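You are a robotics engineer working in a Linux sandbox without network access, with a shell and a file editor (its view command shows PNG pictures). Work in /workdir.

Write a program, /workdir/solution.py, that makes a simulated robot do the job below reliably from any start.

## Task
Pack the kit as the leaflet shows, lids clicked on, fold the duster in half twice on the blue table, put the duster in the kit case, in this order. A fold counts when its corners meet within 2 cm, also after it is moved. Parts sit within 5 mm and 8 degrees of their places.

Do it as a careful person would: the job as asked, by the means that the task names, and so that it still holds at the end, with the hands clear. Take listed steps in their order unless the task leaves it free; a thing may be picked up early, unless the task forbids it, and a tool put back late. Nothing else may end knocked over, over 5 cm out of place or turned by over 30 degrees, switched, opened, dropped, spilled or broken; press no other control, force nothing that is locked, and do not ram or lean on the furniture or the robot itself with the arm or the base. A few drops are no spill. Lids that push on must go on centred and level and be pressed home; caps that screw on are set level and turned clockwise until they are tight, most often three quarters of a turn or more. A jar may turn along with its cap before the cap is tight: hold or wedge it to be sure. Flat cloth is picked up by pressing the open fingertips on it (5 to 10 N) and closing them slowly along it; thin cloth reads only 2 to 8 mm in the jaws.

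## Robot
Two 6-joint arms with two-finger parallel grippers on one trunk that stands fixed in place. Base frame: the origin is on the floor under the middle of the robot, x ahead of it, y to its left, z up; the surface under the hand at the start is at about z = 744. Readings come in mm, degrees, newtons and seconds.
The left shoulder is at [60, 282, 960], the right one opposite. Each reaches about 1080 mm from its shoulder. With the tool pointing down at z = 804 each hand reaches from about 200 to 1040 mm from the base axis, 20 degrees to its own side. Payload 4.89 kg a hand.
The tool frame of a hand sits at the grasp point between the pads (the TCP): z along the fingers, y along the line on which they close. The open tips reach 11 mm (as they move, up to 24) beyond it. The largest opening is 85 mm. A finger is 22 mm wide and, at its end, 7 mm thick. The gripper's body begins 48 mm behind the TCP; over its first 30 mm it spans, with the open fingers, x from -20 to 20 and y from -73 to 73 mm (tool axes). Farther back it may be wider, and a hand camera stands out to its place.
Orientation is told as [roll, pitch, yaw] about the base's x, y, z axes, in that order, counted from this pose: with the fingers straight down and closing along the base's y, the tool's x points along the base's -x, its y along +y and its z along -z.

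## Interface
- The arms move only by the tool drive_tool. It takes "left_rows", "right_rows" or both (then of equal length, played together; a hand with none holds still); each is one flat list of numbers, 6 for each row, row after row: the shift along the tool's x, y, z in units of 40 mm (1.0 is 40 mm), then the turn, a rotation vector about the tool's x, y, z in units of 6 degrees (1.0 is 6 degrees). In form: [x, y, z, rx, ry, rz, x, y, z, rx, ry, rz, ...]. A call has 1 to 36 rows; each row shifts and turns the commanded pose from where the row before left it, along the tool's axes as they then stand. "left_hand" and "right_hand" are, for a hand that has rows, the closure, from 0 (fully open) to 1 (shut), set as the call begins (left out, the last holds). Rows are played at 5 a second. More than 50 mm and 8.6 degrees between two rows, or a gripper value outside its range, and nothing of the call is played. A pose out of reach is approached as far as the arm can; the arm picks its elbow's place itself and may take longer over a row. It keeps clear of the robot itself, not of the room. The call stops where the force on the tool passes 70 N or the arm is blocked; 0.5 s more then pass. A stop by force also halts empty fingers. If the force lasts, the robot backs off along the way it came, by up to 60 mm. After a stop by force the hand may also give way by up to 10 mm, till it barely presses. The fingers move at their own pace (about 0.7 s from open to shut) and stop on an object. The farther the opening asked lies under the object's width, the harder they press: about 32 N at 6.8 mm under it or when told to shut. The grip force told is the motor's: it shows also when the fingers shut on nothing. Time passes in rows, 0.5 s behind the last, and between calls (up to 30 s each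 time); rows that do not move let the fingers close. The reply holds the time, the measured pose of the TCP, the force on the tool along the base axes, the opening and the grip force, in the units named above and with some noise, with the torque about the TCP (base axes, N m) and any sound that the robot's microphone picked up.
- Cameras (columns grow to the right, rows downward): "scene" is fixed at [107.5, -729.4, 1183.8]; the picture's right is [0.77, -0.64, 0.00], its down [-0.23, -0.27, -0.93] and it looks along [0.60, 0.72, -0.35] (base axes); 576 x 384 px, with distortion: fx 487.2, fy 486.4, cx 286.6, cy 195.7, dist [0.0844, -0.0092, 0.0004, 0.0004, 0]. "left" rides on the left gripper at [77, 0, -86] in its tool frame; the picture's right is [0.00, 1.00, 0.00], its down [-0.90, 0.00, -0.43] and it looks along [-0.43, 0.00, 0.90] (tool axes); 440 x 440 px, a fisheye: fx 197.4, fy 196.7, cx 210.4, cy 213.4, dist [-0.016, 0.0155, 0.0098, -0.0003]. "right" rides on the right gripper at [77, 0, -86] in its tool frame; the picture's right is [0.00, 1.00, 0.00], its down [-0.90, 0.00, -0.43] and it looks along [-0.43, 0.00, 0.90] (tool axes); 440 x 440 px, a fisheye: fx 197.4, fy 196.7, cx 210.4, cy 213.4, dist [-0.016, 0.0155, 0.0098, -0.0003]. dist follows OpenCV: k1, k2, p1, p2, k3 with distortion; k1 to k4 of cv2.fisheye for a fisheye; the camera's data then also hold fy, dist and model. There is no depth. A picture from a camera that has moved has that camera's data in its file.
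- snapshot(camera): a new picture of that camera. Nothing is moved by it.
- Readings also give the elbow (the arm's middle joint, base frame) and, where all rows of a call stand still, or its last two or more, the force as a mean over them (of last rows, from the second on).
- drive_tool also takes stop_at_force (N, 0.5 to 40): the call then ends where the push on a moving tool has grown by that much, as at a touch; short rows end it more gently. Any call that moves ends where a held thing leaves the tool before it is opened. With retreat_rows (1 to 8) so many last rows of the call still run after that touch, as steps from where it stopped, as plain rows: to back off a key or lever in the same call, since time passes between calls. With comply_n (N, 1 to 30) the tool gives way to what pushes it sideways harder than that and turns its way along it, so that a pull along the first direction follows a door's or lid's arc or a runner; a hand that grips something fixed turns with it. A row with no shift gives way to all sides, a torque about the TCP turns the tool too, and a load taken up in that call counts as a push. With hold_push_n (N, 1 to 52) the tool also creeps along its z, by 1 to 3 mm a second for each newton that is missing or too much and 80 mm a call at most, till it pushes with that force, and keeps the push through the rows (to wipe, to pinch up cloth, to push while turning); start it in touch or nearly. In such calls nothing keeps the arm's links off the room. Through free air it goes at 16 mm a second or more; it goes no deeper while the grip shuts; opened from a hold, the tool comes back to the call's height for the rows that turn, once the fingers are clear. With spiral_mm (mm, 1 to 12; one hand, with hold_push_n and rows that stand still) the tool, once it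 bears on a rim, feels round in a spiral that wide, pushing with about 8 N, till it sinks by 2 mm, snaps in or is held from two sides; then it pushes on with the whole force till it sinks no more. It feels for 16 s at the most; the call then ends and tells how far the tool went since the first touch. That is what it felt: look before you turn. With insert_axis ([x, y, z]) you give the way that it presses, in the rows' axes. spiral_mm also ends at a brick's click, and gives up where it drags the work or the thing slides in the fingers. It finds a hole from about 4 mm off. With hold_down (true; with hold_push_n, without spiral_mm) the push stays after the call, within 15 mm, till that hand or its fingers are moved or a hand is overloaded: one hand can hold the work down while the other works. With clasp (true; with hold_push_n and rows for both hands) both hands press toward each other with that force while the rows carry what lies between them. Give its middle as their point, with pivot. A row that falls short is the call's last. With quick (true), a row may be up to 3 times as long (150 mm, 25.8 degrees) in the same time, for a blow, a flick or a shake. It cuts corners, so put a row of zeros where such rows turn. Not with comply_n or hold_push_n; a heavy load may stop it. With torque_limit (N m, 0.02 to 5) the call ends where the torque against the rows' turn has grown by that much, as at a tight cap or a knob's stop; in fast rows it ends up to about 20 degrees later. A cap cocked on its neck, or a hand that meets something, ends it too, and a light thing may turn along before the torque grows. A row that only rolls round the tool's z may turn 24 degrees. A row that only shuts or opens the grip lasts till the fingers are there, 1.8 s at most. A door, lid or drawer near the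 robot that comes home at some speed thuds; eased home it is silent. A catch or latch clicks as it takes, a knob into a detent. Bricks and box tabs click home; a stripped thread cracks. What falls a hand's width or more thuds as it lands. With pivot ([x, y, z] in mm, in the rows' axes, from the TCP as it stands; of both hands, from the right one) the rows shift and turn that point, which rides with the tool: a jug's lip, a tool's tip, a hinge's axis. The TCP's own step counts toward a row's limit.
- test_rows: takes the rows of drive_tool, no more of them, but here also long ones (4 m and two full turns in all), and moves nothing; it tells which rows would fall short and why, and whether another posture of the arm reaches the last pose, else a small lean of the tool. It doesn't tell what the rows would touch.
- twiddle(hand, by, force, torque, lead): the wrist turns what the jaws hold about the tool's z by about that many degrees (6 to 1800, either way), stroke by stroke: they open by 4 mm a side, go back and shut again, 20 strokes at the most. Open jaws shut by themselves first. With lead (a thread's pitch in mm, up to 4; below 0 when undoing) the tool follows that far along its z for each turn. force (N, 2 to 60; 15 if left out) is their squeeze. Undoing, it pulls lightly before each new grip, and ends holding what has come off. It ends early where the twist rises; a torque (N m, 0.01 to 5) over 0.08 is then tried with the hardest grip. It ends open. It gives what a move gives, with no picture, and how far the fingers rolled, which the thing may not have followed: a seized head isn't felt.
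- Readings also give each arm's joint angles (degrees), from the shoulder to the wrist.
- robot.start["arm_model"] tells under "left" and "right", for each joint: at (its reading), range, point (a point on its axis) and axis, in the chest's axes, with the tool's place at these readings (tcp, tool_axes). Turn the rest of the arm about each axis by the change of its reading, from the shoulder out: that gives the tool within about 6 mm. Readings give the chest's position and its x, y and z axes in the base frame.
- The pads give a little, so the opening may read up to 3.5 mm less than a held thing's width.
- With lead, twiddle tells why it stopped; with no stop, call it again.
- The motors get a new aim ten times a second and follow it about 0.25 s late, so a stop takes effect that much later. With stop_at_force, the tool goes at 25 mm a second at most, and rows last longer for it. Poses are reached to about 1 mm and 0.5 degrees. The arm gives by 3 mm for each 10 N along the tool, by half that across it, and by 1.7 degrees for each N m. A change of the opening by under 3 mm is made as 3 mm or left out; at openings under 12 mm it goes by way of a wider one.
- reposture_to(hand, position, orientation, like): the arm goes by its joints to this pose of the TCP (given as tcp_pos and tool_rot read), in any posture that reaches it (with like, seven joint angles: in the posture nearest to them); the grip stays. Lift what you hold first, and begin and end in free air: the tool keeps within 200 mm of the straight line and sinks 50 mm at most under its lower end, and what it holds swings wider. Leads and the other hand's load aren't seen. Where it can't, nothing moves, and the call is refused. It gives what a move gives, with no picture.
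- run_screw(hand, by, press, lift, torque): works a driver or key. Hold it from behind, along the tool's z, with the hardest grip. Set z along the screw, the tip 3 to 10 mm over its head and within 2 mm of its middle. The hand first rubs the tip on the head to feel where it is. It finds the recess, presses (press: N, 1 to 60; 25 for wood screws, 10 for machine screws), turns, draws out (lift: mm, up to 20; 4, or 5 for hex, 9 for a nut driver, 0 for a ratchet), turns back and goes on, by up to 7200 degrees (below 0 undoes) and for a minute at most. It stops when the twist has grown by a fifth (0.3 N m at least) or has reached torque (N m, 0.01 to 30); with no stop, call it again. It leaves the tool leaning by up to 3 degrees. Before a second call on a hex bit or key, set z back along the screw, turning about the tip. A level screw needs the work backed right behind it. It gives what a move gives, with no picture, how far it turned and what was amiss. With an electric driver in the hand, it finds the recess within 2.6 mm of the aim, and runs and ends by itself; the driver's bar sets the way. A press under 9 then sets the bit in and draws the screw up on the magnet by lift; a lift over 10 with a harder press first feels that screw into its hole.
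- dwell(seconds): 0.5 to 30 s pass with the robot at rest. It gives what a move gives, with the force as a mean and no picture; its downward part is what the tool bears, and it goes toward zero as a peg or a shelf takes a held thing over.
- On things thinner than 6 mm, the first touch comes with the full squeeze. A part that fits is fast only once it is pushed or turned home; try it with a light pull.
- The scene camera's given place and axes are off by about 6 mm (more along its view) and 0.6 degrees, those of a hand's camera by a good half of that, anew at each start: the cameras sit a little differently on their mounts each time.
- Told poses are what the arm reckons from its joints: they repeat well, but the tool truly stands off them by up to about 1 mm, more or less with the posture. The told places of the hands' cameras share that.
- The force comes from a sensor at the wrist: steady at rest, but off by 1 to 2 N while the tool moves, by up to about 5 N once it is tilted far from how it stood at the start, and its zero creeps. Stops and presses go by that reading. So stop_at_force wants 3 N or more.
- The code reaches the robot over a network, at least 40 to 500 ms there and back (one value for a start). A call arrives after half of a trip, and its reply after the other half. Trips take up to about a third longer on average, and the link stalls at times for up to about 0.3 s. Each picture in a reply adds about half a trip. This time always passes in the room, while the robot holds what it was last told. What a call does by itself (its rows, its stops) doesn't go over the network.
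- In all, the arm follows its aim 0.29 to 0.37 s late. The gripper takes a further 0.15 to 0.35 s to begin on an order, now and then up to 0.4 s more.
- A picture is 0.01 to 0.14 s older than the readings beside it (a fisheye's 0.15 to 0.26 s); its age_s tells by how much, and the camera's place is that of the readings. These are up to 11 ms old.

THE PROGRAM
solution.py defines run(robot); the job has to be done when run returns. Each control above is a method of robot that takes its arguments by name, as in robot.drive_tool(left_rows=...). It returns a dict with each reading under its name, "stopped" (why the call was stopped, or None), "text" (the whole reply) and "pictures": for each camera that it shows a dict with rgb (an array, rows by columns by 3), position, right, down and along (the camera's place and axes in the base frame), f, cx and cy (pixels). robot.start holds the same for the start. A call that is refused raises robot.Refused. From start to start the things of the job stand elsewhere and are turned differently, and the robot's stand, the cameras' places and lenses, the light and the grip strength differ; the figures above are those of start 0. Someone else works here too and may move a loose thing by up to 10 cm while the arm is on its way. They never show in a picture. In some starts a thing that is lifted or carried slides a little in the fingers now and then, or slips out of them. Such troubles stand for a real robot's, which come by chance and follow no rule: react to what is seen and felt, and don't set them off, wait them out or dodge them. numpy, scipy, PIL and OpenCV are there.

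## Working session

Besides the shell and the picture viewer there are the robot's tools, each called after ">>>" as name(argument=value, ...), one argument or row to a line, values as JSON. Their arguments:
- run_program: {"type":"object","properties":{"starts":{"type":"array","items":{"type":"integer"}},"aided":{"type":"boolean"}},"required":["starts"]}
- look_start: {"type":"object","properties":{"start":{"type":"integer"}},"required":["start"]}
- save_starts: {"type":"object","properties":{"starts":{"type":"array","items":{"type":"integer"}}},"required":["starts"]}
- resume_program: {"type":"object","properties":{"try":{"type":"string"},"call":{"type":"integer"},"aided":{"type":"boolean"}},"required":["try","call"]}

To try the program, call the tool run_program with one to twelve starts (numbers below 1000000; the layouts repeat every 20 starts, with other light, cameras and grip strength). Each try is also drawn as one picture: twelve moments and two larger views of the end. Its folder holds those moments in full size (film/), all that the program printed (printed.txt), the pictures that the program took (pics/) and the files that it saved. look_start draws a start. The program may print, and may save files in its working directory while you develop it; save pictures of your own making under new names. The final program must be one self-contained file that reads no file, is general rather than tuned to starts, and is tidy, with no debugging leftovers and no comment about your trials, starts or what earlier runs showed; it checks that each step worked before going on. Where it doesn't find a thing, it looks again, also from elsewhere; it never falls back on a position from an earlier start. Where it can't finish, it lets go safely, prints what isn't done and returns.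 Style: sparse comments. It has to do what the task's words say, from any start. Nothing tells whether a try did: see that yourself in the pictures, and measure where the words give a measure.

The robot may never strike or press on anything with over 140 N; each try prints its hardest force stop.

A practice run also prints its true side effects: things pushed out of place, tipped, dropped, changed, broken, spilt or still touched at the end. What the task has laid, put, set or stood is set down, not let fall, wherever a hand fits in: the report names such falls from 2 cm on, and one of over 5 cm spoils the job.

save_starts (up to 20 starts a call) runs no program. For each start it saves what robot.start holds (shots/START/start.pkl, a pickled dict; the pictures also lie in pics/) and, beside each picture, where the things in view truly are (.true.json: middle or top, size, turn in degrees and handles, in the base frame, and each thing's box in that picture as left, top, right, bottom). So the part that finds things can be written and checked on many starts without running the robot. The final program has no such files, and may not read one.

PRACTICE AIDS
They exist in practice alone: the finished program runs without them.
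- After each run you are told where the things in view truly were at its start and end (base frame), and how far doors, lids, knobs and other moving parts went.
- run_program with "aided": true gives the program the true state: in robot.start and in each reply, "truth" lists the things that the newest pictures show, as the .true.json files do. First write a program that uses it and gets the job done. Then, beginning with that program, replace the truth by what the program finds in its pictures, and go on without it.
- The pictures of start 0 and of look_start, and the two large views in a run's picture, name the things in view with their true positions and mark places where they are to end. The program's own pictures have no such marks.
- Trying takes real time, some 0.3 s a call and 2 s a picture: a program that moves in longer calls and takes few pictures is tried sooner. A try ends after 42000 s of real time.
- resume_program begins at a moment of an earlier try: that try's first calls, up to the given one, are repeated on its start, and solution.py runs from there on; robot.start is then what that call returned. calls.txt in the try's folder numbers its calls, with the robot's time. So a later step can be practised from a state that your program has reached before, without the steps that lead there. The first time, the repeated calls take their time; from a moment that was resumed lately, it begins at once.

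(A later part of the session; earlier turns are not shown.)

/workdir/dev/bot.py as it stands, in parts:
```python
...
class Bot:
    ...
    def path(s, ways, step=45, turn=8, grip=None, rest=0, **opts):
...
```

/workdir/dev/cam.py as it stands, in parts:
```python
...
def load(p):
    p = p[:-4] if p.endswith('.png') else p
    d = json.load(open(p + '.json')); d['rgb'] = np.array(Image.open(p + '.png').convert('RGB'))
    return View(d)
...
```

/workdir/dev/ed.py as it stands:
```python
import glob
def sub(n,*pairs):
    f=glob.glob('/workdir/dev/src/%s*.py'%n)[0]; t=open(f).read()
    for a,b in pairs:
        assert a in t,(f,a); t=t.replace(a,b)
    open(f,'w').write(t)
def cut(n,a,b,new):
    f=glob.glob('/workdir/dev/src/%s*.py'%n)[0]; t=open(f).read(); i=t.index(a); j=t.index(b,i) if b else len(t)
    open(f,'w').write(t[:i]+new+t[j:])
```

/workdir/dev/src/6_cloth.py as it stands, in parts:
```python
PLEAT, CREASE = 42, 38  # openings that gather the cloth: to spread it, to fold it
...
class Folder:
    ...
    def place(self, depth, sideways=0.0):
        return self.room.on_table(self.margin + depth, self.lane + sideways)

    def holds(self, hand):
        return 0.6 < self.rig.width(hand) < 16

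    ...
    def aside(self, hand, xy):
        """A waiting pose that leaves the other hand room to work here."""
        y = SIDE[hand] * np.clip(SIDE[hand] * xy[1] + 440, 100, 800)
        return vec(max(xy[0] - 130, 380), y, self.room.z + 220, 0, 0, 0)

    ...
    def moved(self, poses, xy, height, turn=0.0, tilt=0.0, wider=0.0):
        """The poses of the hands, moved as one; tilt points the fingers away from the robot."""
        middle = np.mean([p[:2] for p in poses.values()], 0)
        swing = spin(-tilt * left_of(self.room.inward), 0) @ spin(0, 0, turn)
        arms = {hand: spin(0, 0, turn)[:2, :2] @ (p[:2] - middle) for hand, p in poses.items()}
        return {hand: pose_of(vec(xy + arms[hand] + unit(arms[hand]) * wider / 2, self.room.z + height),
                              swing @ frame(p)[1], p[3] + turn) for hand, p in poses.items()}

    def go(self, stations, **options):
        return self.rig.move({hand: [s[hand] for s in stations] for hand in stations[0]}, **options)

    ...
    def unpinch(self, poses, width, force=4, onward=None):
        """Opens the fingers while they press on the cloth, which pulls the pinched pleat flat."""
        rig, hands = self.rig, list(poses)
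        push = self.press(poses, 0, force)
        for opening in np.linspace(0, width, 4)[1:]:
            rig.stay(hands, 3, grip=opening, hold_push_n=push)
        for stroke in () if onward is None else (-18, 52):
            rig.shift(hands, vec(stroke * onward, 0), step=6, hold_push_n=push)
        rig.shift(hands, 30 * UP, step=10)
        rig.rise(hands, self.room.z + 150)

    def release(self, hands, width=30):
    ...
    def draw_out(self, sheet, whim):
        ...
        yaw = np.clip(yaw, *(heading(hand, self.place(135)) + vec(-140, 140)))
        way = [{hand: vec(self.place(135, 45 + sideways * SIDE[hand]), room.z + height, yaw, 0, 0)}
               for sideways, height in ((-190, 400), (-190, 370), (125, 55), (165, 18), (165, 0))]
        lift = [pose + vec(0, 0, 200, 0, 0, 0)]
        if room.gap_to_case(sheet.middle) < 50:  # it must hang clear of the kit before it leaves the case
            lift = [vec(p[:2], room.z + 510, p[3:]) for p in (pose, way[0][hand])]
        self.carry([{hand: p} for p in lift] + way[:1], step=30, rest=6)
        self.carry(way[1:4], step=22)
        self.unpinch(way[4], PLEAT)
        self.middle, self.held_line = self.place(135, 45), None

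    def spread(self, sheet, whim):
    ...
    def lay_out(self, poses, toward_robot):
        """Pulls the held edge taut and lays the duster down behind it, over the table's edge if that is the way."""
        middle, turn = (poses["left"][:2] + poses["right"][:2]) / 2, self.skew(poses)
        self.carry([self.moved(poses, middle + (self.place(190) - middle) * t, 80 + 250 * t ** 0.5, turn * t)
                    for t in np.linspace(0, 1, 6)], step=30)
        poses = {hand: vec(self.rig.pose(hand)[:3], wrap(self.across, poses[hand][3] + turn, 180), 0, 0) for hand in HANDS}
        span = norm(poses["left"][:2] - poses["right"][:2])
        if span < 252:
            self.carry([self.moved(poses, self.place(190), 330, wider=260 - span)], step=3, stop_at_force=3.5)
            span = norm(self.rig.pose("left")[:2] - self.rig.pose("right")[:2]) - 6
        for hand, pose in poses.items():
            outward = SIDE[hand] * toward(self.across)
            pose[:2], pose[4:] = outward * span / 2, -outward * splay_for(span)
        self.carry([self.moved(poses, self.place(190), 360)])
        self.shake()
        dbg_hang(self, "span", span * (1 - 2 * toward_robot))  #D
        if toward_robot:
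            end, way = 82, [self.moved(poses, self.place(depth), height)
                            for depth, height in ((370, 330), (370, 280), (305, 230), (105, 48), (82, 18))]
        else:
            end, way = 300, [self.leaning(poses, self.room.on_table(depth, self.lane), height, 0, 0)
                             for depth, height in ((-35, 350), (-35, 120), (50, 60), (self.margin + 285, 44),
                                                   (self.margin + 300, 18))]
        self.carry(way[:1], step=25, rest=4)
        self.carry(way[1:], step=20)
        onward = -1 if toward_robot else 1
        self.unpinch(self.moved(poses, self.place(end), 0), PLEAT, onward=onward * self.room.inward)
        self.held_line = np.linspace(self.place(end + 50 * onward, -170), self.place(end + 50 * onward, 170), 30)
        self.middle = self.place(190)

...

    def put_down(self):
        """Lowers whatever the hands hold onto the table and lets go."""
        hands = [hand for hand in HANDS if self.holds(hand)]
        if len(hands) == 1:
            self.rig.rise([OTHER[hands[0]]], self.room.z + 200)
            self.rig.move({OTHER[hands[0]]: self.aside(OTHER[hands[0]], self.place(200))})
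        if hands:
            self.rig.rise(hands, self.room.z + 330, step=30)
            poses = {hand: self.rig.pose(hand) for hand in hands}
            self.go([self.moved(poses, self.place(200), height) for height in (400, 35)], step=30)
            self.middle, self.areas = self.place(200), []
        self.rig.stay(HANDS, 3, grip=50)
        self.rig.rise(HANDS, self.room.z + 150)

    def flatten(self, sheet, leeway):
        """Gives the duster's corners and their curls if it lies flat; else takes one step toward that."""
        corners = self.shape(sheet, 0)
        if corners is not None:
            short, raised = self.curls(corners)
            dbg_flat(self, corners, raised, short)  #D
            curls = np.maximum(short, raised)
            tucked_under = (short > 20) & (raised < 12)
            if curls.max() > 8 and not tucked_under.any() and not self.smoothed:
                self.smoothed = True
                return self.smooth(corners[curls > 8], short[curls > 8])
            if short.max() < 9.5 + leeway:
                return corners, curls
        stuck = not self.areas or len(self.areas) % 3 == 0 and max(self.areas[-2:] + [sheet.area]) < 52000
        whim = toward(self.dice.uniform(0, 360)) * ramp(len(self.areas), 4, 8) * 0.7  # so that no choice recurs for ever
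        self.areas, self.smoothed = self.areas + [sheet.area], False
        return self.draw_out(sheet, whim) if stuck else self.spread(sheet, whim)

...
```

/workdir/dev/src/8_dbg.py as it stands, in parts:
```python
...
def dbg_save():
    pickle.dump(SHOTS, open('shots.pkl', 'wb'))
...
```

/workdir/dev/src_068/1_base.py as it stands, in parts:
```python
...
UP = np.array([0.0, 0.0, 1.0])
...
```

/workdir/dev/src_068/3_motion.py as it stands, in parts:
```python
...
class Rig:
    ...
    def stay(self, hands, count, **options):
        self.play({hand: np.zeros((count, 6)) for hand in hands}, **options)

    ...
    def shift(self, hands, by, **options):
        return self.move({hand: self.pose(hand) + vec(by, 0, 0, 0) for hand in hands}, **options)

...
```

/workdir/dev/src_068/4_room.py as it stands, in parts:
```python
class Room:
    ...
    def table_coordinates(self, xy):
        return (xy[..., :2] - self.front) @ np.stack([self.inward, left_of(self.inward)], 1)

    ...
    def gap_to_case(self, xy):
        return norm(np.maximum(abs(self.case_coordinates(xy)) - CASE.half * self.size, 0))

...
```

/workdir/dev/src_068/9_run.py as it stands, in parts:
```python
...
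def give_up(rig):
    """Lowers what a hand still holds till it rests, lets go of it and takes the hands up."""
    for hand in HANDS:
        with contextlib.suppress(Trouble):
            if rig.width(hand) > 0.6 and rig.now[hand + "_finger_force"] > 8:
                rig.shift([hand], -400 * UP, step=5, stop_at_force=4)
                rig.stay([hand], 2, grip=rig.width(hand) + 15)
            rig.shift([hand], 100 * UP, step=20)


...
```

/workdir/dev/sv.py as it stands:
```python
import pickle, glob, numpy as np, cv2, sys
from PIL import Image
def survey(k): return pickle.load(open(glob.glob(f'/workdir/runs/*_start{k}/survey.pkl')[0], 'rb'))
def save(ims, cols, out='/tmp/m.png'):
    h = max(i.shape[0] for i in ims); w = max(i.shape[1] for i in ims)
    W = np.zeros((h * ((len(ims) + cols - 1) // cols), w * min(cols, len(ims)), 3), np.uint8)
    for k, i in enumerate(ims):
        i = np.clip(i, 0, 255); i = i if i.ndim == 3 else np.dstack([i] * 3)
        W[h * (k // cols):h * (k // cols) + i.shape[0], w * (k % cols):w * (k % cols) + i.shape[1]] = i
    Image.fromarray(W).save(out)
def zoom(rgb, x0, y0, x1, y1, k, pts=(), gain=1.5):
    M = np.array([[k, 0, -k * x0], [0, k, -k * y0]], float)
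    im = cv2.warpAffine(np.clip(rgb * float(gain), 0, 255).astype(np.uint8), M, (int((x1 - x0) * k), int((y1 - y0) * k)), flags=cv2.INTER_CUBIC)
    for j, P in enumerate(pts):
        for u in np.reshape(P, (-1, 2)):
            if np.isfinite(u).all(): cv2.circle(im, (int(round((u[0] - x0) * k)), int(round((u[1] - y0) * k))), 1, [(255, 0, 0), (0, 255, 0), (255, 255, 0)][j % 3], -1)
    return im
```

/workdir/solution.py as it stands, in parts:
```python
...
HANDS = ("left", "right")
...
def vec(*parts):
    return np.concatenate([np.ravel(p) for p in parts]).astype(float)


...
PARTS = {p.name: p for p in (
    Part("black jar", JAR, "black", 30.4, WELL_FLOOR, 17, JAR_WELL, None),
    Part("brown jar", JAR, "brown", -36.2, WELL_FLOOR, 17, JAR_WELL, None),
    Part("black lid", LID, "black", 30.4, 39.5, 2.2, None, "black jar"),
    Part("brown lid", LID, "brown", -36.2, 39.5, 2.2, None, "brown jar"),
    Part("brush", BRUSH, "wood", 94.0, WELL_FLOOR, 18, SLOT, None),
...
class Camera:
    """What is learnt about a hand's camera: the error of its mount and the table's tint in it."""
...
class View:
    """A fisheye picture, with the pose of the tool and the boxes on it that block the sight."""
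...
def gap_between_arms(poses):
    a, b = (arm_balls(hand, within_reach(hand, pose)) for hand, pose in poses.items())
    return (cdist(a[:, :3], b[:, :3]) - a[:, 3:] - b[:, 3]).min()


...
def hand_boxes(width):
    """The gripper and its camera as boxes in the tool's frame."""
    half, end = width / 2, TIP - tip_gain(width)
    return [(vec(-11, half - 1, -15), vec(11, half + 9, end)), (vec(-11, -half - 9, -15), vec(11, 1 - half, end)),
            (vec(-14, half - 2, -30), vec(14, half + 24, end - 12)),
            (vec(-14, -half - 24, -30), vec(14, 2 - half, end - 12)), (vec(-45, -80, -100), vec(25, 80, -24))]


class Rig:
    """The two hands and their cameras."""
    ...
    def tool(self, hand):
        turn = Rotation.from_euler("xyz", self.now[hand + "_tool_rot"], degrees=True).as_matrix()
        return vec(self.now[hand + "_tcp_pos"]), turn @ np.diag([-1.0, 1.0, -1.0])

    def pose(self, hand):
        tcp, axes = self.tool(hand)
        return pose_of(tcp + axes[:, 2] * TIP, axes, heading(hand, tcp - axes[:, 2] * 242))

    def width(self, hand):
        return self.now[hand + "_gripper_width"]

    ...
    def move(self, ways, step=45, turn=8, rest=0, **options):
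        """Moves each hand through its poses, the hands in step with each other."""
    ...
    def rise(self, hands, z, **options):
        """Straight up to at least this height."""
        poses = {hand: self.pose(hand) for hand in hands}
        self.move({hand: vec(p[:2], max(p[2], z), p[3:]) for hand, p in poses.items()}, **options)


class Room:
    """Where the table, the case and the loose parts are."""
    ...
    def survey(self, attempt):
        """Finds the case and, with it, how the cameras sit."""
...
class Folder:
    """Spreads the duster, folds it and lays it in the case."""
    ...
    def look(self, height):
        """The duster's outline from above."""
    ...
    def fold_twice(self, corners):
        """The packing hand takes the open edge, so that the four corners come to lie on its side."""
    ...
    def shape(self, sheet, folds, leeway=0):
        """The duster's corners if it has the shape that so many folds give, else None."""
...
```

```bash
cd /workdir && cat dev/src/1_base.py dev/src/4_room.py
```

```text
"""Packs the cleaning kit, folds the duster twice and lays it in the case. Units: mm, degrees, N."""
import contextlib
import itertools
from collections import namedtuple

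import cv2
import numpy as np
from scipy import ndimage
from scipy.optimize import linear_sum_assignment
from scipy.spatial.distance import cdist
from scipy.spatial.transform import Rotation

HANDS = ("left", "right")
SIDE = {"left": 1, "right": -1}
OTHER = {"left": "right", "right": "left"}
UP = np.array([0.0, 0.0, 1.0])
TIP = 24.6  # shut fingertips beyond the TCP
FULL_STRETCH = 811


class Trouble(Exception):
    """A step did not work."""


class Slip(Trouble):
    """What a hand held has left it."""


FAULTS = (Trouble, ValueError, np.linalg.LinAlgError)  # the last two: a fit or a search had nothing to work on


def vec(*parts):
    return np.concatenate([np.ravel(p) for p in parts]).astype(float)


def norm(v):
    return np.linalg.norm(v, axis=-1)


def unit(v):
    return v / (norm(v)[..., None] + 1e-12)


def toward(angle):
    a = np.radians(angle)
    return np.stack([np.cos(a), np.sin(a)], -1)


def bearing(v):
    return np.degrees(np.arctan2(v[..., 1], v[..., 0]))


def left_of(v):
    return np.stack([-v[..., 1], v[..., 0]], -1)


def wrap(angle, around=0.0, period=360.0):
    return (angle - around + period / 2) % period - period / 2 + around


def at_height(xy, z):
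    return np.concatenate([xy, np.broadcast_to(z, np.shape(xy)[:-1])[..., None]], -1)


def ramp(v, zero, one):
    return np.clip((v - zero) / (one - zero), 0, 1)


def spin(*rotvec):
    return Rotation.from_rotvec(vec(*rotvec), degrees=True).as_matrix()


def grid(low, high, step):
    axes = [np.arange(a, b + step / 2, step, dtype=float) for a, b in zip(low, high)]
    return np.stack(np.meshgrid(*axes, indexing="ij"), -1)


def largest(mask):
    labels, count = ndimage.label(mask)
    return labels == 1 + np.bincount(labels.ravel())[1:].argmax() if count else mask


class Shape:
    """A convex solid: a point or rectangle (half sizes), widened by a profile of (radius, height)."""

    def __init__(self, profile, half=(0, 0), kind="part"):
        around = toward(np.arange(3.75, 360, 7.5))
        self.points = np.vstack([at_height(np.sign(around) * half + around * r, z) for r, z in profile])
        self.half, self.height = self.points.max(0)[:2], self.points[:, 2].max()
        self.round, self.kind = not any(half), kind

    def cloud(self, size, yaw=0, tilt=0):
        """Its points when it rests with its middle over the origin, tipped about its y by tilt."""
        points = (self.points - UP * self.height / 2) @ (spin(0, 0, yaw) @ spin(0, tilt, 0)).T * size
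        return points - UP * points[:, 2].min()


# The kit at unit size; its true size is measured on the case.
DECK, WELL_FLOOR, TRAY_FLOOR, ROW = 22.3, 9.8, 4.0, 91.8
TRAY, TRAY_HALF = vec(0, -43), vec(120, 90)
CASE = Shape([(7, 0), (8.6, DECK)], (116, 128.5), "case")
JAR = Shape([(20.5, 0), (21.7, 1.5), (22.1, 28), (20.5, 36.7)])
LID = Shape([(23.5, 0), (23.5, 9.5), (22.5, 11)])
BRUSH = Shape([(1, 0), (3, 16), (3, 28.5), (1.5, 30.5)], (10.9, 32.2))
BOTTLE = Shape([(15, 0), (16.5, 1.5), (16.5, 58), (8, 75), (3.6, 86.5)])
CAP = Shape([(11.5, 0), (11.4, 20.8)])
JAR_WELL = Shape([(23.1, 0)], kind="hole")
BOTTLE_WELL = Shape([(17.55, 0)], kind="hole")
SLOT = Shape([(2, 0)], (12.8, 34.2), "hole")

# along: place in the row; seat: height of its foot when packed; hold: fingertips above its foot
Part = namedtuple("Part", "name shape colour along seat hold well on")
PARTS = {p.name: p for p in (
    Part("black jar", JAR, "black", 30.4, WELL_FLOOR, 17, JAR_WELL, None),
    Part("brown jar", JAR, "brown", -36.2, WELL_FLOOR, 17, JAR_WELL, None),
    Part("black lid", LID, "black", 30.4, 39.5, 2.2, None, "black jar"),
    Part("brown lid", LID, "brown", -36.2, 39.5, 2.2, None, "brown jar"),
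    Part("brush", BRUSH, "wood", 94.0, WELL_FLOOR, 18, SLOT, None),
    Part("bottle", BOTTLE, "bottle", -96.3, WELL_FLOOR, 30, BOTTLE_WELL, None),
    Part("cap", CAP, "white", -96.3, 80.0, 5, None, "bottle"))}
class Room:
    """Where the table, the case and the loose parts are."""

    def __init__(self, rig, views):
        self.rig, self.z, self.size = rig, 744.0, 1.0
        self.spots, self.packed = {}, []
        for v in views:
            v.camera.learn_tint([v])
        self.find_table(views)

    def on_table(self, depth, sideways):
        return self.front + depth * self.inward + sideways * left_of(self.inward)

    def table_coordinates(self, xy):
        return (xy[..., :2] - self.front) @ np.stack([self.inward, left_of(self.inward)], 1)

    def in_case(self, *local):
        return self.case[:2] + spin(0, 0, self.case[2])[:2, :2] @ vec(*local) * self.size

    def case_coordinates(self, xy):
        return (xy[..., :2] - self.case[:2]) @ spin(0, 0, self.case[2])[:2, :2]

    def gap_to_case(self, xy):
        return norm(np.maximum(abs(self.case_coordinates(xy)) - CASE.half * self.size, 0))

    def obstacles(self, but=None):
        """Points of all that stands on the table, with their heights over it."""
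        points = [at_height(self.cells[self.yellow][::3], 50.0), at_height(self.cells[self.gap_to_back < 0][::23], 80.0),
                  at_height(self.cells[self.gap_to_case(self.cells) == 0][::5], DECK * self.size)]
        for part in PARTS.values():
            spot = self.spots.get(part.name)
            if part.name in self.packed:
                spot = Spot(self.in_case(part.along, ROW), self.case[2], 0, part.seat * self.size)
            if spot and not (but and but.name == part.name):
                points.append(part.shape.cloud(self.size, spot.yaw, spot.tilt)[::4] + vec(spot.xy, spot.floor))
        return np.vstack(points)

    def find_table(self, views):
        points = grid((100, -1100), (1500, 1100), 4)
        blue = mean_seen(mosaic(views, "table", at_height(points, self.z))) > 0.5
        top = largest(ndimage.binary_opening(blue, iterations=3))
        if top.sum() < 5000:
            raise Trouble("the blue table is not in view")
        centre, sides, angle = cv2.minAreaRect(points[top].astype(np.float32))
        self.inward = toward(wrap(angle, 0, 90))
        self.depth, self.length = sorted(sides)
        self.front = centre - self.inward * self.depth / 2

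    def fit_front_edge(self, views):
        sideways = np.linspace(-0.45, 0.45, 80)[:, None] * self.length
        along = np.tile(vec(left_of(self.inward), 0), (80, 1))

        def model(x):
            points = at_height(self.on_table(x[0] - np.radians(x[1]) * sideways, sideways), self.z)
            return [Outline(v, points, along, "case") for v in views]

        x, share = fit(model, (0, 0), (20, 2), (8, 5, 3, 2))
        if share > 0.4:
            self.front, self.inward = self.on_table(x[0], 0), toward(bearing(self.inward) + x[1])

    def park(self, hand):
        home = vec(430, 640 * SIDE[hand], self.z + 310, 0, 0, 0)
        if norm(self.rig.pose(hand) - home) > 10:
            here = self.rig.pose(hand)
            self.rig.move({hand: [vec(here[:2], max(here[2], self.z + 200), here[3:]), home]})

    def overview(self, attempt=0):
        """Pictures of the whole table, from other places at each attempt."""
        views = []
        for depth, sideways in ((190, 500), (360, 330), (190, 160)):
            depth, sideways = depth - 40 * (attempt % 3), sideways + 60 * (attempt % 2)
            self.rig.travel({hand: vec(self.on_table(depth, sideways * SIDE[hand]), self.z + 270, 0, 0, 0)
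                             for hand in HANDS}, grip=85, rest=1)
            views += [self.rig.view(hand) for hand in HANDS]
        return views

    def wells(self, view, case, size, z):
        """The rims of the wells that are still empty."""
        return [trace(view, p.well, vec(case[:2], z) + spin(0, 0, case[2]) @ vec(p.along, ROW, DECK) * size, case[2], size)
                for p in PARTS.values() if p.well and p.name not in self.packed]

    def calibrate(self, views, reaches):
        """Fits the case, the table's height and the cameras' mounts to the wells and the finger pads."""
        cameras = list(self.rig.cameras.values())

        def model(x):
            cameras[0].error, cameras[1].error = x[5:11], x[11:]
            return [o for v in views for o in self.wells(v, x[:3], x[3] / 100, x[4]) + [pad_outline(v)]]

        x, share = fit(model, vec(self.case, self.size * 100, self.z, *[c.error for c in cameras]),
                       (8, 8, 3, 3, 8) + 2 * (2, 2, 2, 0.4, 0.4, 0.4), reaches)
        self.case, self.size, self.z = x[:3], x[3] / 100, x[4]
        dbg("calibrate", x, share)  #D
        return share

    def survey(self, attempt):
        """Finds the case and, with it, how the cameras sit."""
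        views = self.overview(attempt)
        for camera in self.rig.cameras.values():
            own = [v for v in views if v.camera is camera]
            camera.error = np.zeros(6)
            camera.learn_tint(own)
            find_pads(own)
        found = search_case(views, self.on_table(self.depth / 2, 0), self.z + DECK, np.arange(0.9, 1.28, 0.04))
        self.size = found[3]
        self.case = max((vec(found[:2], found[2] + turn) for turn in (0, 90, 180, 270)), key=lambda case: fit(
            lambda x: [o for v in views for o in self.wells(v, x[:3], x[3] / 100, x[4])],
            vec(case, self.size * 100, self.z), (8, 8, 3, 3, 8), (6, 4, 2.5))[1])
        hand = self.packer = min(HANDS, key=lambda h: distance(h, self.case))
        self.calibrate(views, (6, 4, 2.5, 1.5))
        self.park(OTHER[hand])
        row, close = self.in_case(0, ROW - 20), []
        for turn in (-75, 0, 75):
            self.rig.move({hand: vec(row, self.z + 140, bearing(self.inward) + turn, 0, 0)}, rest=1)
            close.append(self.rig.view(hand))
        if self.calibrate(views + close, (5, 3, 2, 1.5, 1.5)) < 0.6 or not self.track_case(close):
            raise Trouble("the wells of the case were not found")
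        self.find_table(views)
        self.fit_front_edge(views)
        self.find_parts(views)

    def track_case(self, views, reaches=(6, 4, 2.5, 1.5)):
        def model(x):
            return [o for v in views for o in self.wells(v, x, self.size, self.z)
                    + [trace(v, CASE, vec(x[:2], self.z), x[2], self.size)]]

        case, share = fit(model, self.case, (4, 4, 2), reaches)
        dbg("track", case - self.case, share)  #D
        if share > 0.45:
            self.case = case
        return share > 0.45

    def look_again(self, attempt, lost=None):
        views = self.overview(attempt)
        found = search_case(views, self.case[:2], self.z + DECK * self.size, [self.size])
        self.case = vec(found[:2], wrap(found[2], self.case[2], 90))
        self.track_case(views)
        places, found = self.find_parts(views)
        if lost:
            self.find_lost(views, lost, places, found)

    def check_case(self):
        """Makes sure that the case still stands where it stood."""
        hand, yaw = self.packer, heading(self.packer, self.case)
        self.rig.move({hand: vec(self.case[:2] + 85 * toward(yaw), self.z + 220, yaw, 0, 0)}, grip=85, rest=1)
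        if not self.track_case([self.rig.view(hand)]):
            self.look_again(0)

    def find_lost(self, views, part, places, found):
        """Looks for a part that may have fallen over, or into the case."""
        local = grid(-CASE.half, CASE.half, 4).reshape(-1, 2)
        inside = self.case[:2] + local @ spin(0, 0, self.case[2])[:2, :2].T * self.size
        taken = np.array([(0, 9999)] + [(PARTS[name].along, ROW) for name in self.packed])
        deck = (local[:, 1] > TRAY[1] + TRAY_HALF[1]) & (cdist(local, taken).min(1) > 28)
        tray = (abs(local - TRAY) < TRAY_HALF - 8).all(1)
        options = [match for tilt in ([0] if part.shape is LID else [0, 90])
                   for where, floor in ((places, 0.0), (inside[tray], TRAY_FLOOR), (inside[deck], DECK - 2))
                   for match in matches(views, part, where, self.z, self.size, tilt, floor * self.size)]
        options = [(spot, score) for spot, score in options if score > 0.36 and not any(
            name != part.name and norm(other.xy - spot.xy) < 30 and rival > score for name, (other, rival) in found.items())]
        dbg_lost(self, part, options)  #D
        if not options:
            raise Trouble(f"the {part.name} was not found")
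        self.spots[part.name] = max(options, key=lambda o: o[1] - min(o[0].floor / 20, 0.4))[0]

    def find_parts(self, views):
        """Maps the bare table and the duster, and finds the loose parts."""
        cells = grid((0, -self.length / 2), (self.depth, self.length / 2), 3)
        self.cells = self.on_table(cells[..., :1], cells[..., 1:])
        points = at_height(self.cells, self.z)
        blue = mosaic(views, "table", points)
        self.bare = np.nan_to_num(blue).max(0) > 0.6
        self.yellow = largest((mean_seen(mosaic(views, "yellow", points)) > 0.4) & ~self.bare)
        outside = self.gap_to_case(self.cells) > 6
        thick = ndimage.distance_transform_edt(~self.bare & ~self.yellow & outside) > 14
        self.gap_to_back = 3 * (ndimage.distance_transform_edt(~thick) - 14)
        inside = (cells[..., 0] > 8) & (abs(cells[..., 1]) < self.length / 2 - 30) & (self.gap_to_back > 12)
        loose = [p for p in PARTS.values() if p.name not in self.packed]
        places = self.cells[(mean_seen(blue, unseen=1) < 0.4) & inside & outside]
        found = search_parts(views, loose, places, self.z, self.size)
        self.spots = {name: spot for name, (spot, _) in found.items()}
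        dbg_parts(self, views)  #D
        return places, found
```

```bash
cd /workdir && cat dev/build.py && cat dev/exp.py | head -40 && sed -n 735,780p runs/069_start238/calls.txt | awk '{printf "%s:%.1f ", $1, $2-p; p=$2}'; echo; cat runs/069_start238/pics/815_right.json
```

```text
"""build.py [final] [out]: joins src/*.py; lines ending in #D and files named *dbg* are dropped in the final build"""
import glob, sys, re
final = 'final' in sys.argv
out = []
for f in sorted(glob.glob('/workdir/dev/src/*.py')):
    if final and 'dbg' in f: continue
    if 'exp' in sys.argv and '9_run' in f: f = '/workdir/dev/exp.py'
    t = ''.join(l for l in open(f) if not (final and l.rstrip().endswith('#D')))
    out.append(t.strip('\n'))
text = '\n\n\n'.join(out) + '\n'
compile(text, 'solution.py', 'exec')
open('/workdir/solution.py', 'w').write(text)
print(len(text.split('\n')), 'lines')
def run(robot):
    robot = Spy(robot)
    try:
        room = resume_room(robot, 46); f = Folder(room); f.middle = f.place(190); f.finish()
    except Trouble as t:
        dbg('TROUBLE', t)
    finally:
        dbg_save()
735:1928.0 736:2.3 737:1.8 738:2.3 739:2.4 740:2.6 741:2.1 742:6.8 743:2.1 744:2.6 745:5.2 746:6.5 747:2.0 748:1.5 749:1.6 750:3.6 751:0.3 752:6.3 753:1.6 754:1.7 755:2.5 756:1.7 757:2.4 758:1.7 759:2.2 760:1.7 761:6.8 762:1.5 763:1.2 764:1.9 765:1.6 766:2.5 767:1.7 768:6.2 769:2.5 770:1.5 771:1.6 772:2.4 773:1.8 774:1.9 775:2.2 776:1.9 777:1.7 778:1.6 779:1.1 780:1.2 
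{"position": [632.7, 180.3, 1025.6], "right": [-0.9886, -0.15, -0.0035], "down": [-0.137, 0.8926, 0.4295], "along": [-0.0613, 0.4251, -0.903], "f": 197.4, "cx": 210.4, "cy": 213.4, "fy": 196.7, "dist": [-0.016, 0.0155, 0.0098, -0.0003], "model": "fisheye", "age_s": 0.225}
```

View /workdir/runs/069_start238/film.png

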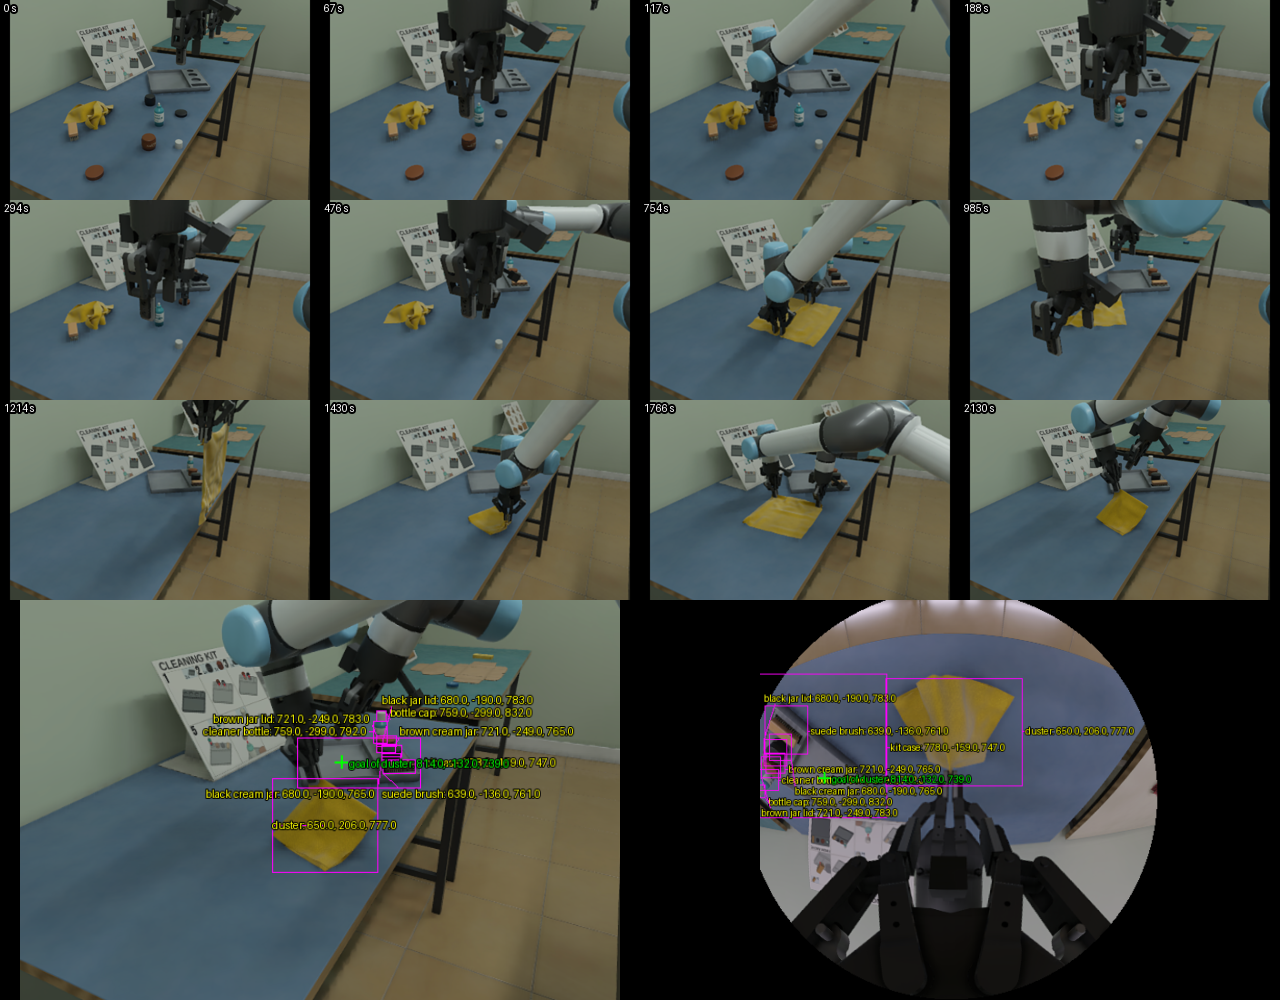

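```bash
cd /workdir && cp dev/exp.py dev/exp_old069.py && cat > dev/exp.py <<'E'
def run(robot):
    rig = Rig(robot)
    print(robot.start["text"][:1500])
    for h in HANDS: print(h, rig.pose(h), rig.width(h))
    print('gap', gap_between_arms({h: rig.pose(h) for h in HANDS}))
    for i in range(2):
        try:
            rig.rise(["right"], rig.pose("left")[2] + 140)
        except Trouble as t:
            print("TROUBLE", t)
        print([l for l in rig.now["text"].split("\n") if not l.startswith(("left_", "right_", "chest", "truth"))], rig.pose("right"))
    try:
        rig.move({"right": rig.pose("right") - vec(rig.tool("right")[1][:, 2] * 100, 0, 0, 0)}, step=20)
    except Trouble as t:
        print("TROUBLE", t)
    print("backed", rig.pose("right"))
E
python3 dev/build.py exp
```

```text
1826 lines
```

>>> resume_program(
  try="069_start238",
  call=777,
)

```text
start 238: the program ran to its end; ended at 2040 s after 3 calls; force stops 0; side effects: kit cloth is still touched; picture: runs/070_start238/film.png
truly, at the start (base frame, mm): kit case middle [776.0, -159.0, 747.0], turned 126.0 degrees; cleaner bottle middle [650.0, 249.0, 782.0], turned 166.0 degrees; suede brush middle [879.0, 456.0, 751.0], turned -130.0 degrees; brown cream jar middle [613.0, 383.0, 755.0], turned -104.0 degrees; black cream jar middle [768.0, 122.0, 755.0], turned 20.0 degrees; bottle cap middle [527.0, 336.0, 746.0], turned -172.0 degrees; brown jar lid middle [683.0, 562.0, 741.0], turned -135.0 degrees; black jar lid middle [609.0, 140.0, 741.0], turned -33.0 degrees; duster middle [903.0, 324.0, 755.0], its own corners [[828.0, 403.0, 755.0], [890.0, 330.0, 736.0], [850.0, 279.0, 766.0], [973.0, 420.0, 737.0]], 28% lying open; blue table top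 [880.0, 35.0, 735.0], turned -87.0 degrees; kit case top [813.0, -132.0, 739.0], turned 126.0 degrees
truly, at the end (base frame, mm): kit case middle [778.0, -159.0, 747.0], turned 126.0 degrees; cleaner bottle middle [759.0, -299.0, 792.0], turned 108.0 degrees; suede brush middle [639.0, -136.0, 761.0], turned -53.0 degrees; brown cream jar middle [721.0, -249.0, 765.0], turned -174.0 degrees; black cream jar middle [680.0, -190.0, 765.0], turned -55.0 degrees; bottle cap middle [759.0, -299.0, 832.0], turned 83.0 degrees; brown jar lid middle [721.0, -249.0, 783.0], turned 120.0 degrees; black jar lid middle [680.0, -190.0, 783.0], turned -122.0 degrees; duster middle [628.0, 205.0, 738.0], its own corners [[572.0, 56.0, 736.0], [560.0, 351.0, 736.0], [559.0, 341.0, 738.0], [574.0, 61.0, 739.0]], 48% lying open; blue table top [880.0, 35.0, 735.0], turned -87.0 degrees; kit case top [814.0, -132.0, 739.0], turned 126.0 degrees
time: 2036.4
left_tcp_pos: [685.0, 207.8, 772.4]
left_tool_rot: [0.5, 17.7, 2.5]
left_force: [-0.1, -0.4, -1.3]
left_ft_torque: [0.01, 0.06, -0.07]
left_gripper_width: 4.5
left_finger_force: 5.0
left_joint angles: [6.2, 45.3, 0.0, 79.9, 107.6, 87.8, 8.4]
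left_elbow: [359.1, 379.9, 1259.1]
right_tcp_pos: [616.0, 203.4, 788.9]
right_tool_rot: [-0.1, -26.3, 2.5]
right_force: [0.2, -1.4, 0.0]
right_ft_torque: [0.17, 0.04, 0.11]
right_gripper_width: 44.5
right_finger_force: 0.0
right_joint angles: [44.0, 54.5, 0.0, 72.4, 147.1, 107.1, 38.4]
right_elbow: [304.1, -175.0, 1206.9]
right joints allow a turn about the tool's z of: [130.0, -210.0]
chest position: [-0.2, 0.1, 960.1]
chest axes: [[1.0, 0.0, 0.0], [0.0, 1.0, 0.0], [0.0, 0.0, 1.0]]
left [677.52 207.69 748.97   2.42 -17.7   -0.26] 4.5
right [626.89 203.83 766.85   2.48  26.28   1.04] 44.5
gap 10.141361280800638
TROUBLE a hand did not get where it was sent
['time: 2038.0', 'right hand out of reach, approached as far as the arm can: row 3 (row 3: the arm would meet the other arm; short by 32.0 mm and 0.0 degrees)', "right joints allow a turn about the tool's z of: [130.0, -20.0]"] [626.89 203.93 858.05   2.48  26.28   1.04]
TROUBLE a hand did not get where it was sent
['time: 2039.1', 'right hand out of reach, approached as far as the arm can: row 1 (row 1: the arm would meet the other arm; short by 31.0 mm and 0.0 degrees)', "right joints allow a turn about the tool's z of: [130.0, -20.0]"] [626.89 204.03 857.65   2.48  26.28   1.04]
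TROUBLE a hand did not get where it was sent
backed [626.89 204.03 857.75   2.48  26.28   1.04]
```

```bash
cd /workdir && cp -r dev/src dev/src_069 && python3 - <<'E'
import sys; sys.path.insert(0,'dev')
from ed import *
sub('6',
("""        rig.shift(hands, 30 * UP, step=10)
        rig.rise(hands, self.room.z + 150)
""","""        rig.shift(hands, 30 * UP, step=10)
"""),
("""        self.unpinch(way[4], PLEAT)
""","""        self.unpinch(way[4], PLEAT)
        self.rig.rise([hand], room.z + 150)
"""),
("""PLEAT, onward=onward * self.room.inward)
""","""PLEAT, onward=onward * self.room.inward)
        self.rig.rise(HANDS, self.room.z + 150)
"""))
cut('6','    def put_down(self):','    def flatten(','''    def put_down(self):
        """Lowers whatever the hands hold onto the table and lets go; arms that are in each other's way move as one."""
        room, rig = self.room, self.rig
        hands = [hand for hand in HANDS if self.holds(hand)]
        if hands:
            pose = rig.pose(hands[0])
            if pose[2] < room.z + 30 and min(room.table_coordinates(pose)[0], room.gap_to_case(pose)) > 50:
                self.unpinch({hand: vec(rig.pose(hand)[:2], room.z, rig.pose(hand)[3:]) for hand in hands}, 2 * CREASE, 7)
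            else:
                try:
                    for idle in set(HANDS) - set(hands):
                        rig.rise([idle], room.z + 200)
                        rig.move({idle: self.aside(idle, self.place(200))})
                except Trouble:
                    hands = HANDS
                rig.rise(hands, room.z + 330, step=30)
                poses = {hand: rig.pose(hand) for hand in hands}
                self.go([self.moved(poses, self.place(200), height) for height in (400, 35)], step=30)
                self.middle, self.areas = self.place(200), []
        rig.stay(HANDS, 3, grip=50)
        with contextlib.suppress(Trouble):
            rig.rise(HANDS, room.z + 150)

''')
sub('9',("""            if rig.width(hand) > 0.6 and rig.now[hand + "_finger_force"] > 8:""",
"""            if rig.width(hand) > 0.6 and (rig.width(hand) < 16 or rig.now[hand + "_finger_force"] > 8):"""))
E
cat dev/looks.py; cat dev/meas.py; ls runs/069_start238/pics | head -40
```

```text
"""looks.py RUN K.. : cloth pictures of a final-build run, warped to the table"""
import sys,glob,json,cv2,numpy as np
from sv import save
ims=[]; cols=11
for k in sys.argv[2:]:
    fs=sorted(glob.glob('/workdir/runs/%03d_start%s/pics/*.png'%(int(sys.argv[1]),k))); got=[]
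    for f in fs:
        j=json.load(open(f[:-4]+'.json')); im=cv2.imread(f)[...,::-1]
        if im.shape[0]!=440: continue
        c=im[90:280,120:320].astype(float); y=((c[...,0]+c[...,1])/2>1.7*c[...,2]+10).mean()
        if y>0.2 and abs(j['right'][2])<0.25:
            t=cv2.resize(im[30:330,70:370],(160,160),interpolation=cv2.INTER_AREA); cv2.putText(t,k+'/'+f.split('/')[-1][:5],(2,12),0,.45,(255,255,255)); got.append(t)
    ims+=got
    while len(ims)%cols: ims.append(0*t)
save(ims,cols)
"""meas.py RUN K z pic.. : outline of saved pictures of a final-build run"""
import sys,glob,json,cv2,numpy as np
sys.path.insert(0,'/workdir/dev'); from final_069 import *
from sv import save
ims=[]; z=float(sys.argv[3])
for n in sys.argv[4:]:
    f=glob.glob('/workdir/runs/%03d_start%s/pics/%s_*.png'%(int(sys.argv[1]),sys.argv[2],n))[0]; j=json.load(open(f[:-4]+'.json')); j['rgb']=cv2.imread(f)[...,::-1]
    v=View(j,Camera(),None,[]); a=vec(j['along'])-0.15*vec(j['down']); c=(v.eye+a*(z-v.eye[2])/a[2])[:2]; G=at_height(grid(c-220,c+220,1)[::-1,::-1],z+2)
    im=pixels(v.rgb,v.project(G)); b=pixels(cv2.GaussianBlur(v.blue,(0,0),.6),v.project(G)); m=largest(ndimage.binary_opening((b<(b[220,220]+np.quantile(b,.8))/2),iterations=1)&(ndimage.label(b<(b[220,220]+np.quantile(b,.8))/2)[0]==ndimage.label(b<(b[220,220]+np.quantile(b,.8))/2)[0][220,220]))
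    k=max(cv2.findContours(m.astype(np.uint8),0,1)[0],key=len)[:,0]; s=sheet_from(ndimage.gaussian_filter1d(G[k[:,1],k[:,0],:2],1.3,axis=0,mode='wrap')); q,sh=four_sides(s.outline)
    print(n,side_lengths(q).round(),sh.round(2),np.round(cv2.minAreaRect(s.outline.astype(np.float32))[1])); ims.append(np.clip(im*1.4,0,255).astype(np.uint8))
save(ims,4)
000_left.json
000_left.png
000_right.json
000_right.png
000_scene.json
000_scene.png
002_left.json
002_left.png
003_right.json
003_right.png
006_left.json
006_left.png
007_right.json
007_right.png
009_left.json
009_left.png
010_right.json
010_right.png
014_right.json
014_right.png
017_right.json
017_right.png
019_right.json
019_right.png
024_left.json
024_left.png
026_left.json
026_left.png
039_right.json
039_right.png
041_right.json
041_right.png
047_right.json
047_right.png
060_left.json
060_left.png
063_left.json
063_left.png
070_left.json
070_left.png
```

```bash
cd /workdir && cat > dev/exp.py <<'E'
def room_from_pics(folder):
    import glob, json
    files = [f for f in sorted(glob.glob(folder + '/pics/*.png')) if 'scene' not in f]
    class Fake(Rig):
        def __init__(s): s.cameras = {h: Camera() for h in HANDS}
        def travel(s, *a, **k): pass
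        def move(s, *a, **k): pass
        def pose(s, h): return np.zeros(6)
        def view(s, hand, picture=None):
            f = files.pop(0); assert hand in f, f
            j = json.load(open(f[:-4] + '.json')); j['rgb'] = cv2.imread(f)[..., ::-1].copy()
            a = np.arcsin(0.4295); C = np.array([[0, 1, 0], [-np.cos(a), 0, -np.sin(a)], [-np.sin(a), 0, np.cos(a)]])
            R = np.array([j['right'], j['down'], j['along']]).T @ C
            return View(j, s.cameras[hand], (vec(j['position']) - R @ vec(77, 0, -86), R), hand_boxes(85))
    rig = Fake(); room = Room(rig, [rig.view(h) for h in HANDS]); room.survey(0); room.packed = list(PARTS); return room


def run(robot):
    robot = Spy(robot)
    try:
        T = dict(TRUTH); TRUTH.clear(); room = room_from_pics('/workdir/runs/069_start238'); TRUTH.update(T)
        rig = Rig(robot); rig.cameras = room.rig.cameras; room.rig = rig
        f = Folder(room); f.middle = f.place(120); f.length = 297.
        f.put_down()
        sheet = f.look(180); dbg('shape', f.shape(sheet, 1, 19))
        if f.shape(sheet, 1, 19) is not None:
            try: f.fold_twice(f.shape(sheet, 1, 19))
            except Trouble as t: dbg('TROUBLE', t); f.put_down()
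            f.shape(f.look(180), 2, 16.5)
    except Trouble as t:
        dbg('TROUBLE', t)
    finally:
        dbg_save()
E
python3 dev/build.py exp && mkdir -p /tmp/t && cd /tmp/t && rm -f log.txt && python3 -c "
import sys; sys.path.insert(0,'/workdir')
from solution import *
r=room_from_pics('/workdir/runs/069_start238'); print(r.z,r.case,r.size,r.front,r.inward); f=Folder(r); print(f.lane,f.margin,f.place(120))"
```

```text
1853 lines
735.5254429575492 [ 776.79 -159.54  126.04] 1.0733392808274664 [521.04  21.77] [1.   0.05]
176.26885986328125 0.0 [632.39 203.63]
```

>>> resume_program(
  try="069_start238",
  call=777,
  aided=true,
)

```text
start 238: the program ran to its end; ended at 2072 s after 14 calls; force stops 1, the hardest at 104 N; side effects: none; picture: runs/071_start238/film.png
truly, at the start (base frame, mm): kit case middle [776.0, -159.0, 747.0], turned 126.0 degrees; cleaner bottle middle [650.0, 249.0, 782.0], turned 166.0 degrees; suede brush middle [879.0, 456.0, 751.0], turned -130.0 degrees; brown cream jar middle [613.0, 383.0, 755.0], turned -104.0 degrees; black cream jar middle [768.0, 122.0, 755.0], turned 20.0 degrees; bottle cap middle [527.0, 336.0, 746.0], turned -172.0 degrees; brown jar lid middle [683.0, 562.0, 741.0], turned -135.0 degrees; black jar lid middle [609.0, 140.0, 741.0], turned -33.0 degrees; duster middle [903.0, 324.0, 755.0], its own corners [[828.0, 403.0, 755.0], [890.0, 330.0, 736.0], [850.0, 279.0, 766.0], [973.0, 420.0, 737.0]], 28% lying open; blue table top [880.0, 35.0, 735.0], turned -87.0 degrees; kit case top [813.0, -132.0, 739.0], turned 126.0 degrees
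truly, at the end (base frame, mm): kit case middle [778.0, -159.0, 747.0], turned 126.0 degrees; cleaner bottle middle [759.0, -299.0, 792.0], turned 108.0 degrees; suede brush middle [639.0, -136.0, 761.0], turned -53.0 degrees; brown cream jar middle [721.0, -249.0, 765.0], turned -174.0 degrees; black cream jar middle [680.0, -190.0, 765.0], turned -55.0 degrees; bottle cap middle [759.0, -299.0, 832.0], turned 83.0 degrees; brown jar lid middle [721.0, -249.0, 783.0], turned 120.0 degrees; black jar lid middle [680.0, -190.0, 783.0], turned -122.0 degrees; duster middle [627.0, 200.0, 738.0], its own corners [[565.0, 52.0, 736.0], [558.0, 349.0, 736.0], [558.0, 340.0, 739.0], [567.0, 57.0, 738.0]], 50% lying open; blue table top [880.0, 35.0, 735.0], turned -87.0 degrees; kit case top [814.0, -132.0, 739.0], turned 126.0 degrees
```

```bash
cd /workdir && cut -c1-420 runs/071_start238/log.txt
```

```text
calibrate [ 775.76 -160.55  125.99  107.12  735.63    1.46    2.35   -6.77    0.25   -0.04   -0.11    0.17   -0.52    0.07    0.19    0.34   -0.03] 0.93
calibrate [ 776.85 -159.44  126.05  107.33  735.53    1.2     2.18   -6.7     0.17    0.07   -0.14   -0.19   -0.82    0.28   -0.02    0.55   -0.  ] 0.94
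track [-0.06 -0.1  -0.02] 0.94
    2050.2 l [685.0, 207.7, 777.4] [0.5, 17.7, 2.5] F[-0.2, -0.7, -1.4] w4.5
    2052.8 stop_at_f=3.00 l [685.3, 207.5, 762.6] [0.5, 17.7, 2.5] F[-0.5, -1.1, 0.2] w4.5 stopped in row 9 (left hand): the force on the tool changed by as much as was asked; the commanded pose now li
    2054.5 hold_push=5.79 l [684.9, 207.7, 762.4] [0.5, 17.7, 2.6] F[1.6, -1.9, 5.9] w4.5
    2056.5 hold_push=5.79 left_hand=0.70 l [684.5, 207.5, 761.9] [0.5, 17.8, 2.6] F[1.0, 0.0, 6.1] w25.3
    2058.4 hold_push=5.79 left_hand=0.40 l [683.9, 207.4, 758.9] [0.2, 18.1, 2.6] F[1.8, -0.2, 5.7] w51.5
    2060.6 hold_push=5.79 left_hand=0.11 l [682.0, 208.0, 753.2] [0.4, 17.8, 2.6] F[0.2, -1.0, -0.5] w76.8
    2062.3 l [681.1, 208.1, 773.0] [0.3, 16.3, 2.3] F[6.1, 1.3, -29.7] w76.8
    2064.4 left_hand=0.41 right_han=0.41 l [681.4, 208.5, 772.9] [0.6, 16.1, 2.3] F[7.0, 1.3, -30.6] w50.6 r [615.8, 205.7, 805.2] [0.8, -28.4, 2.0] F[-6.7, -3.6, 29.2] w50.6
    2066.2 l [684.9, 210.4, 896.1] [0.5, 14.3, 2.1] F[13.0, 4.4, -62.0] w50.9 r [618.0, 208.3, 926.7] [1.3, -30.1, 1.8] F[-13.0, -6.5, 60.7] w50.6
    2067.4 left_hand=0.00 right_han=0.00 l [681.5, 223.3, 900.8] [4.6, 14.0, 6.0] F[0.6, -3.3, 0.2] w85.1 r [613.9, 217.2, 929.7] [-1.2, -31.9, 3.8] F[0.4, -1.7, 1.6] w85.1 stops so far: 1, the hardest at 104 N stopped in row 2 (left hand): the force on the tool passed its limit at 104 N (the readings are from after the
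    2068.8 right_han=0.00 r [628.5, 214.3, 936.9] [1.5, -23.3, 1.5] F[-7.1, -0.7, 8.7] w85.1 right hand out of reach, approached as far as the arm can: row 2 (row 2: the arm would meet the other arm; sho stops so far: 1, the hardest at 104 N
    2070.5 left_hand=0.00 l [681.6, 225.2, 896.8] [1.6, 15.1, 3.9] F[7.3, -2.7, -9.4] w85.1 left hand out of reach, approached as far as the arm can: row 1 (row 1: the arm would meet the other arm; shor stops so far: 1, the hardest at 104 N
    2071.7 right_han=0.00 left_hand=0.00 l [681.6, 225.2, 896.8] [1.6, 15.1, 3.9] F[7.3, -2.4, -9.4] w85.1 r [628.2, 214.5, 937.1] [1.4, -23.3, 1.5] F[-7.1, 0.0, 8.9] w85.1 left hand out of reach, approached as far as the arm can: row 1 (row 1: the arm would meet the other arm; shor right hand out of reach, approached as far as the arm can: row 1 (row 1: the arm would meet the other arm; sho stops so far: 1, the hard
TROUBLE a hand did not get where it was sent
```

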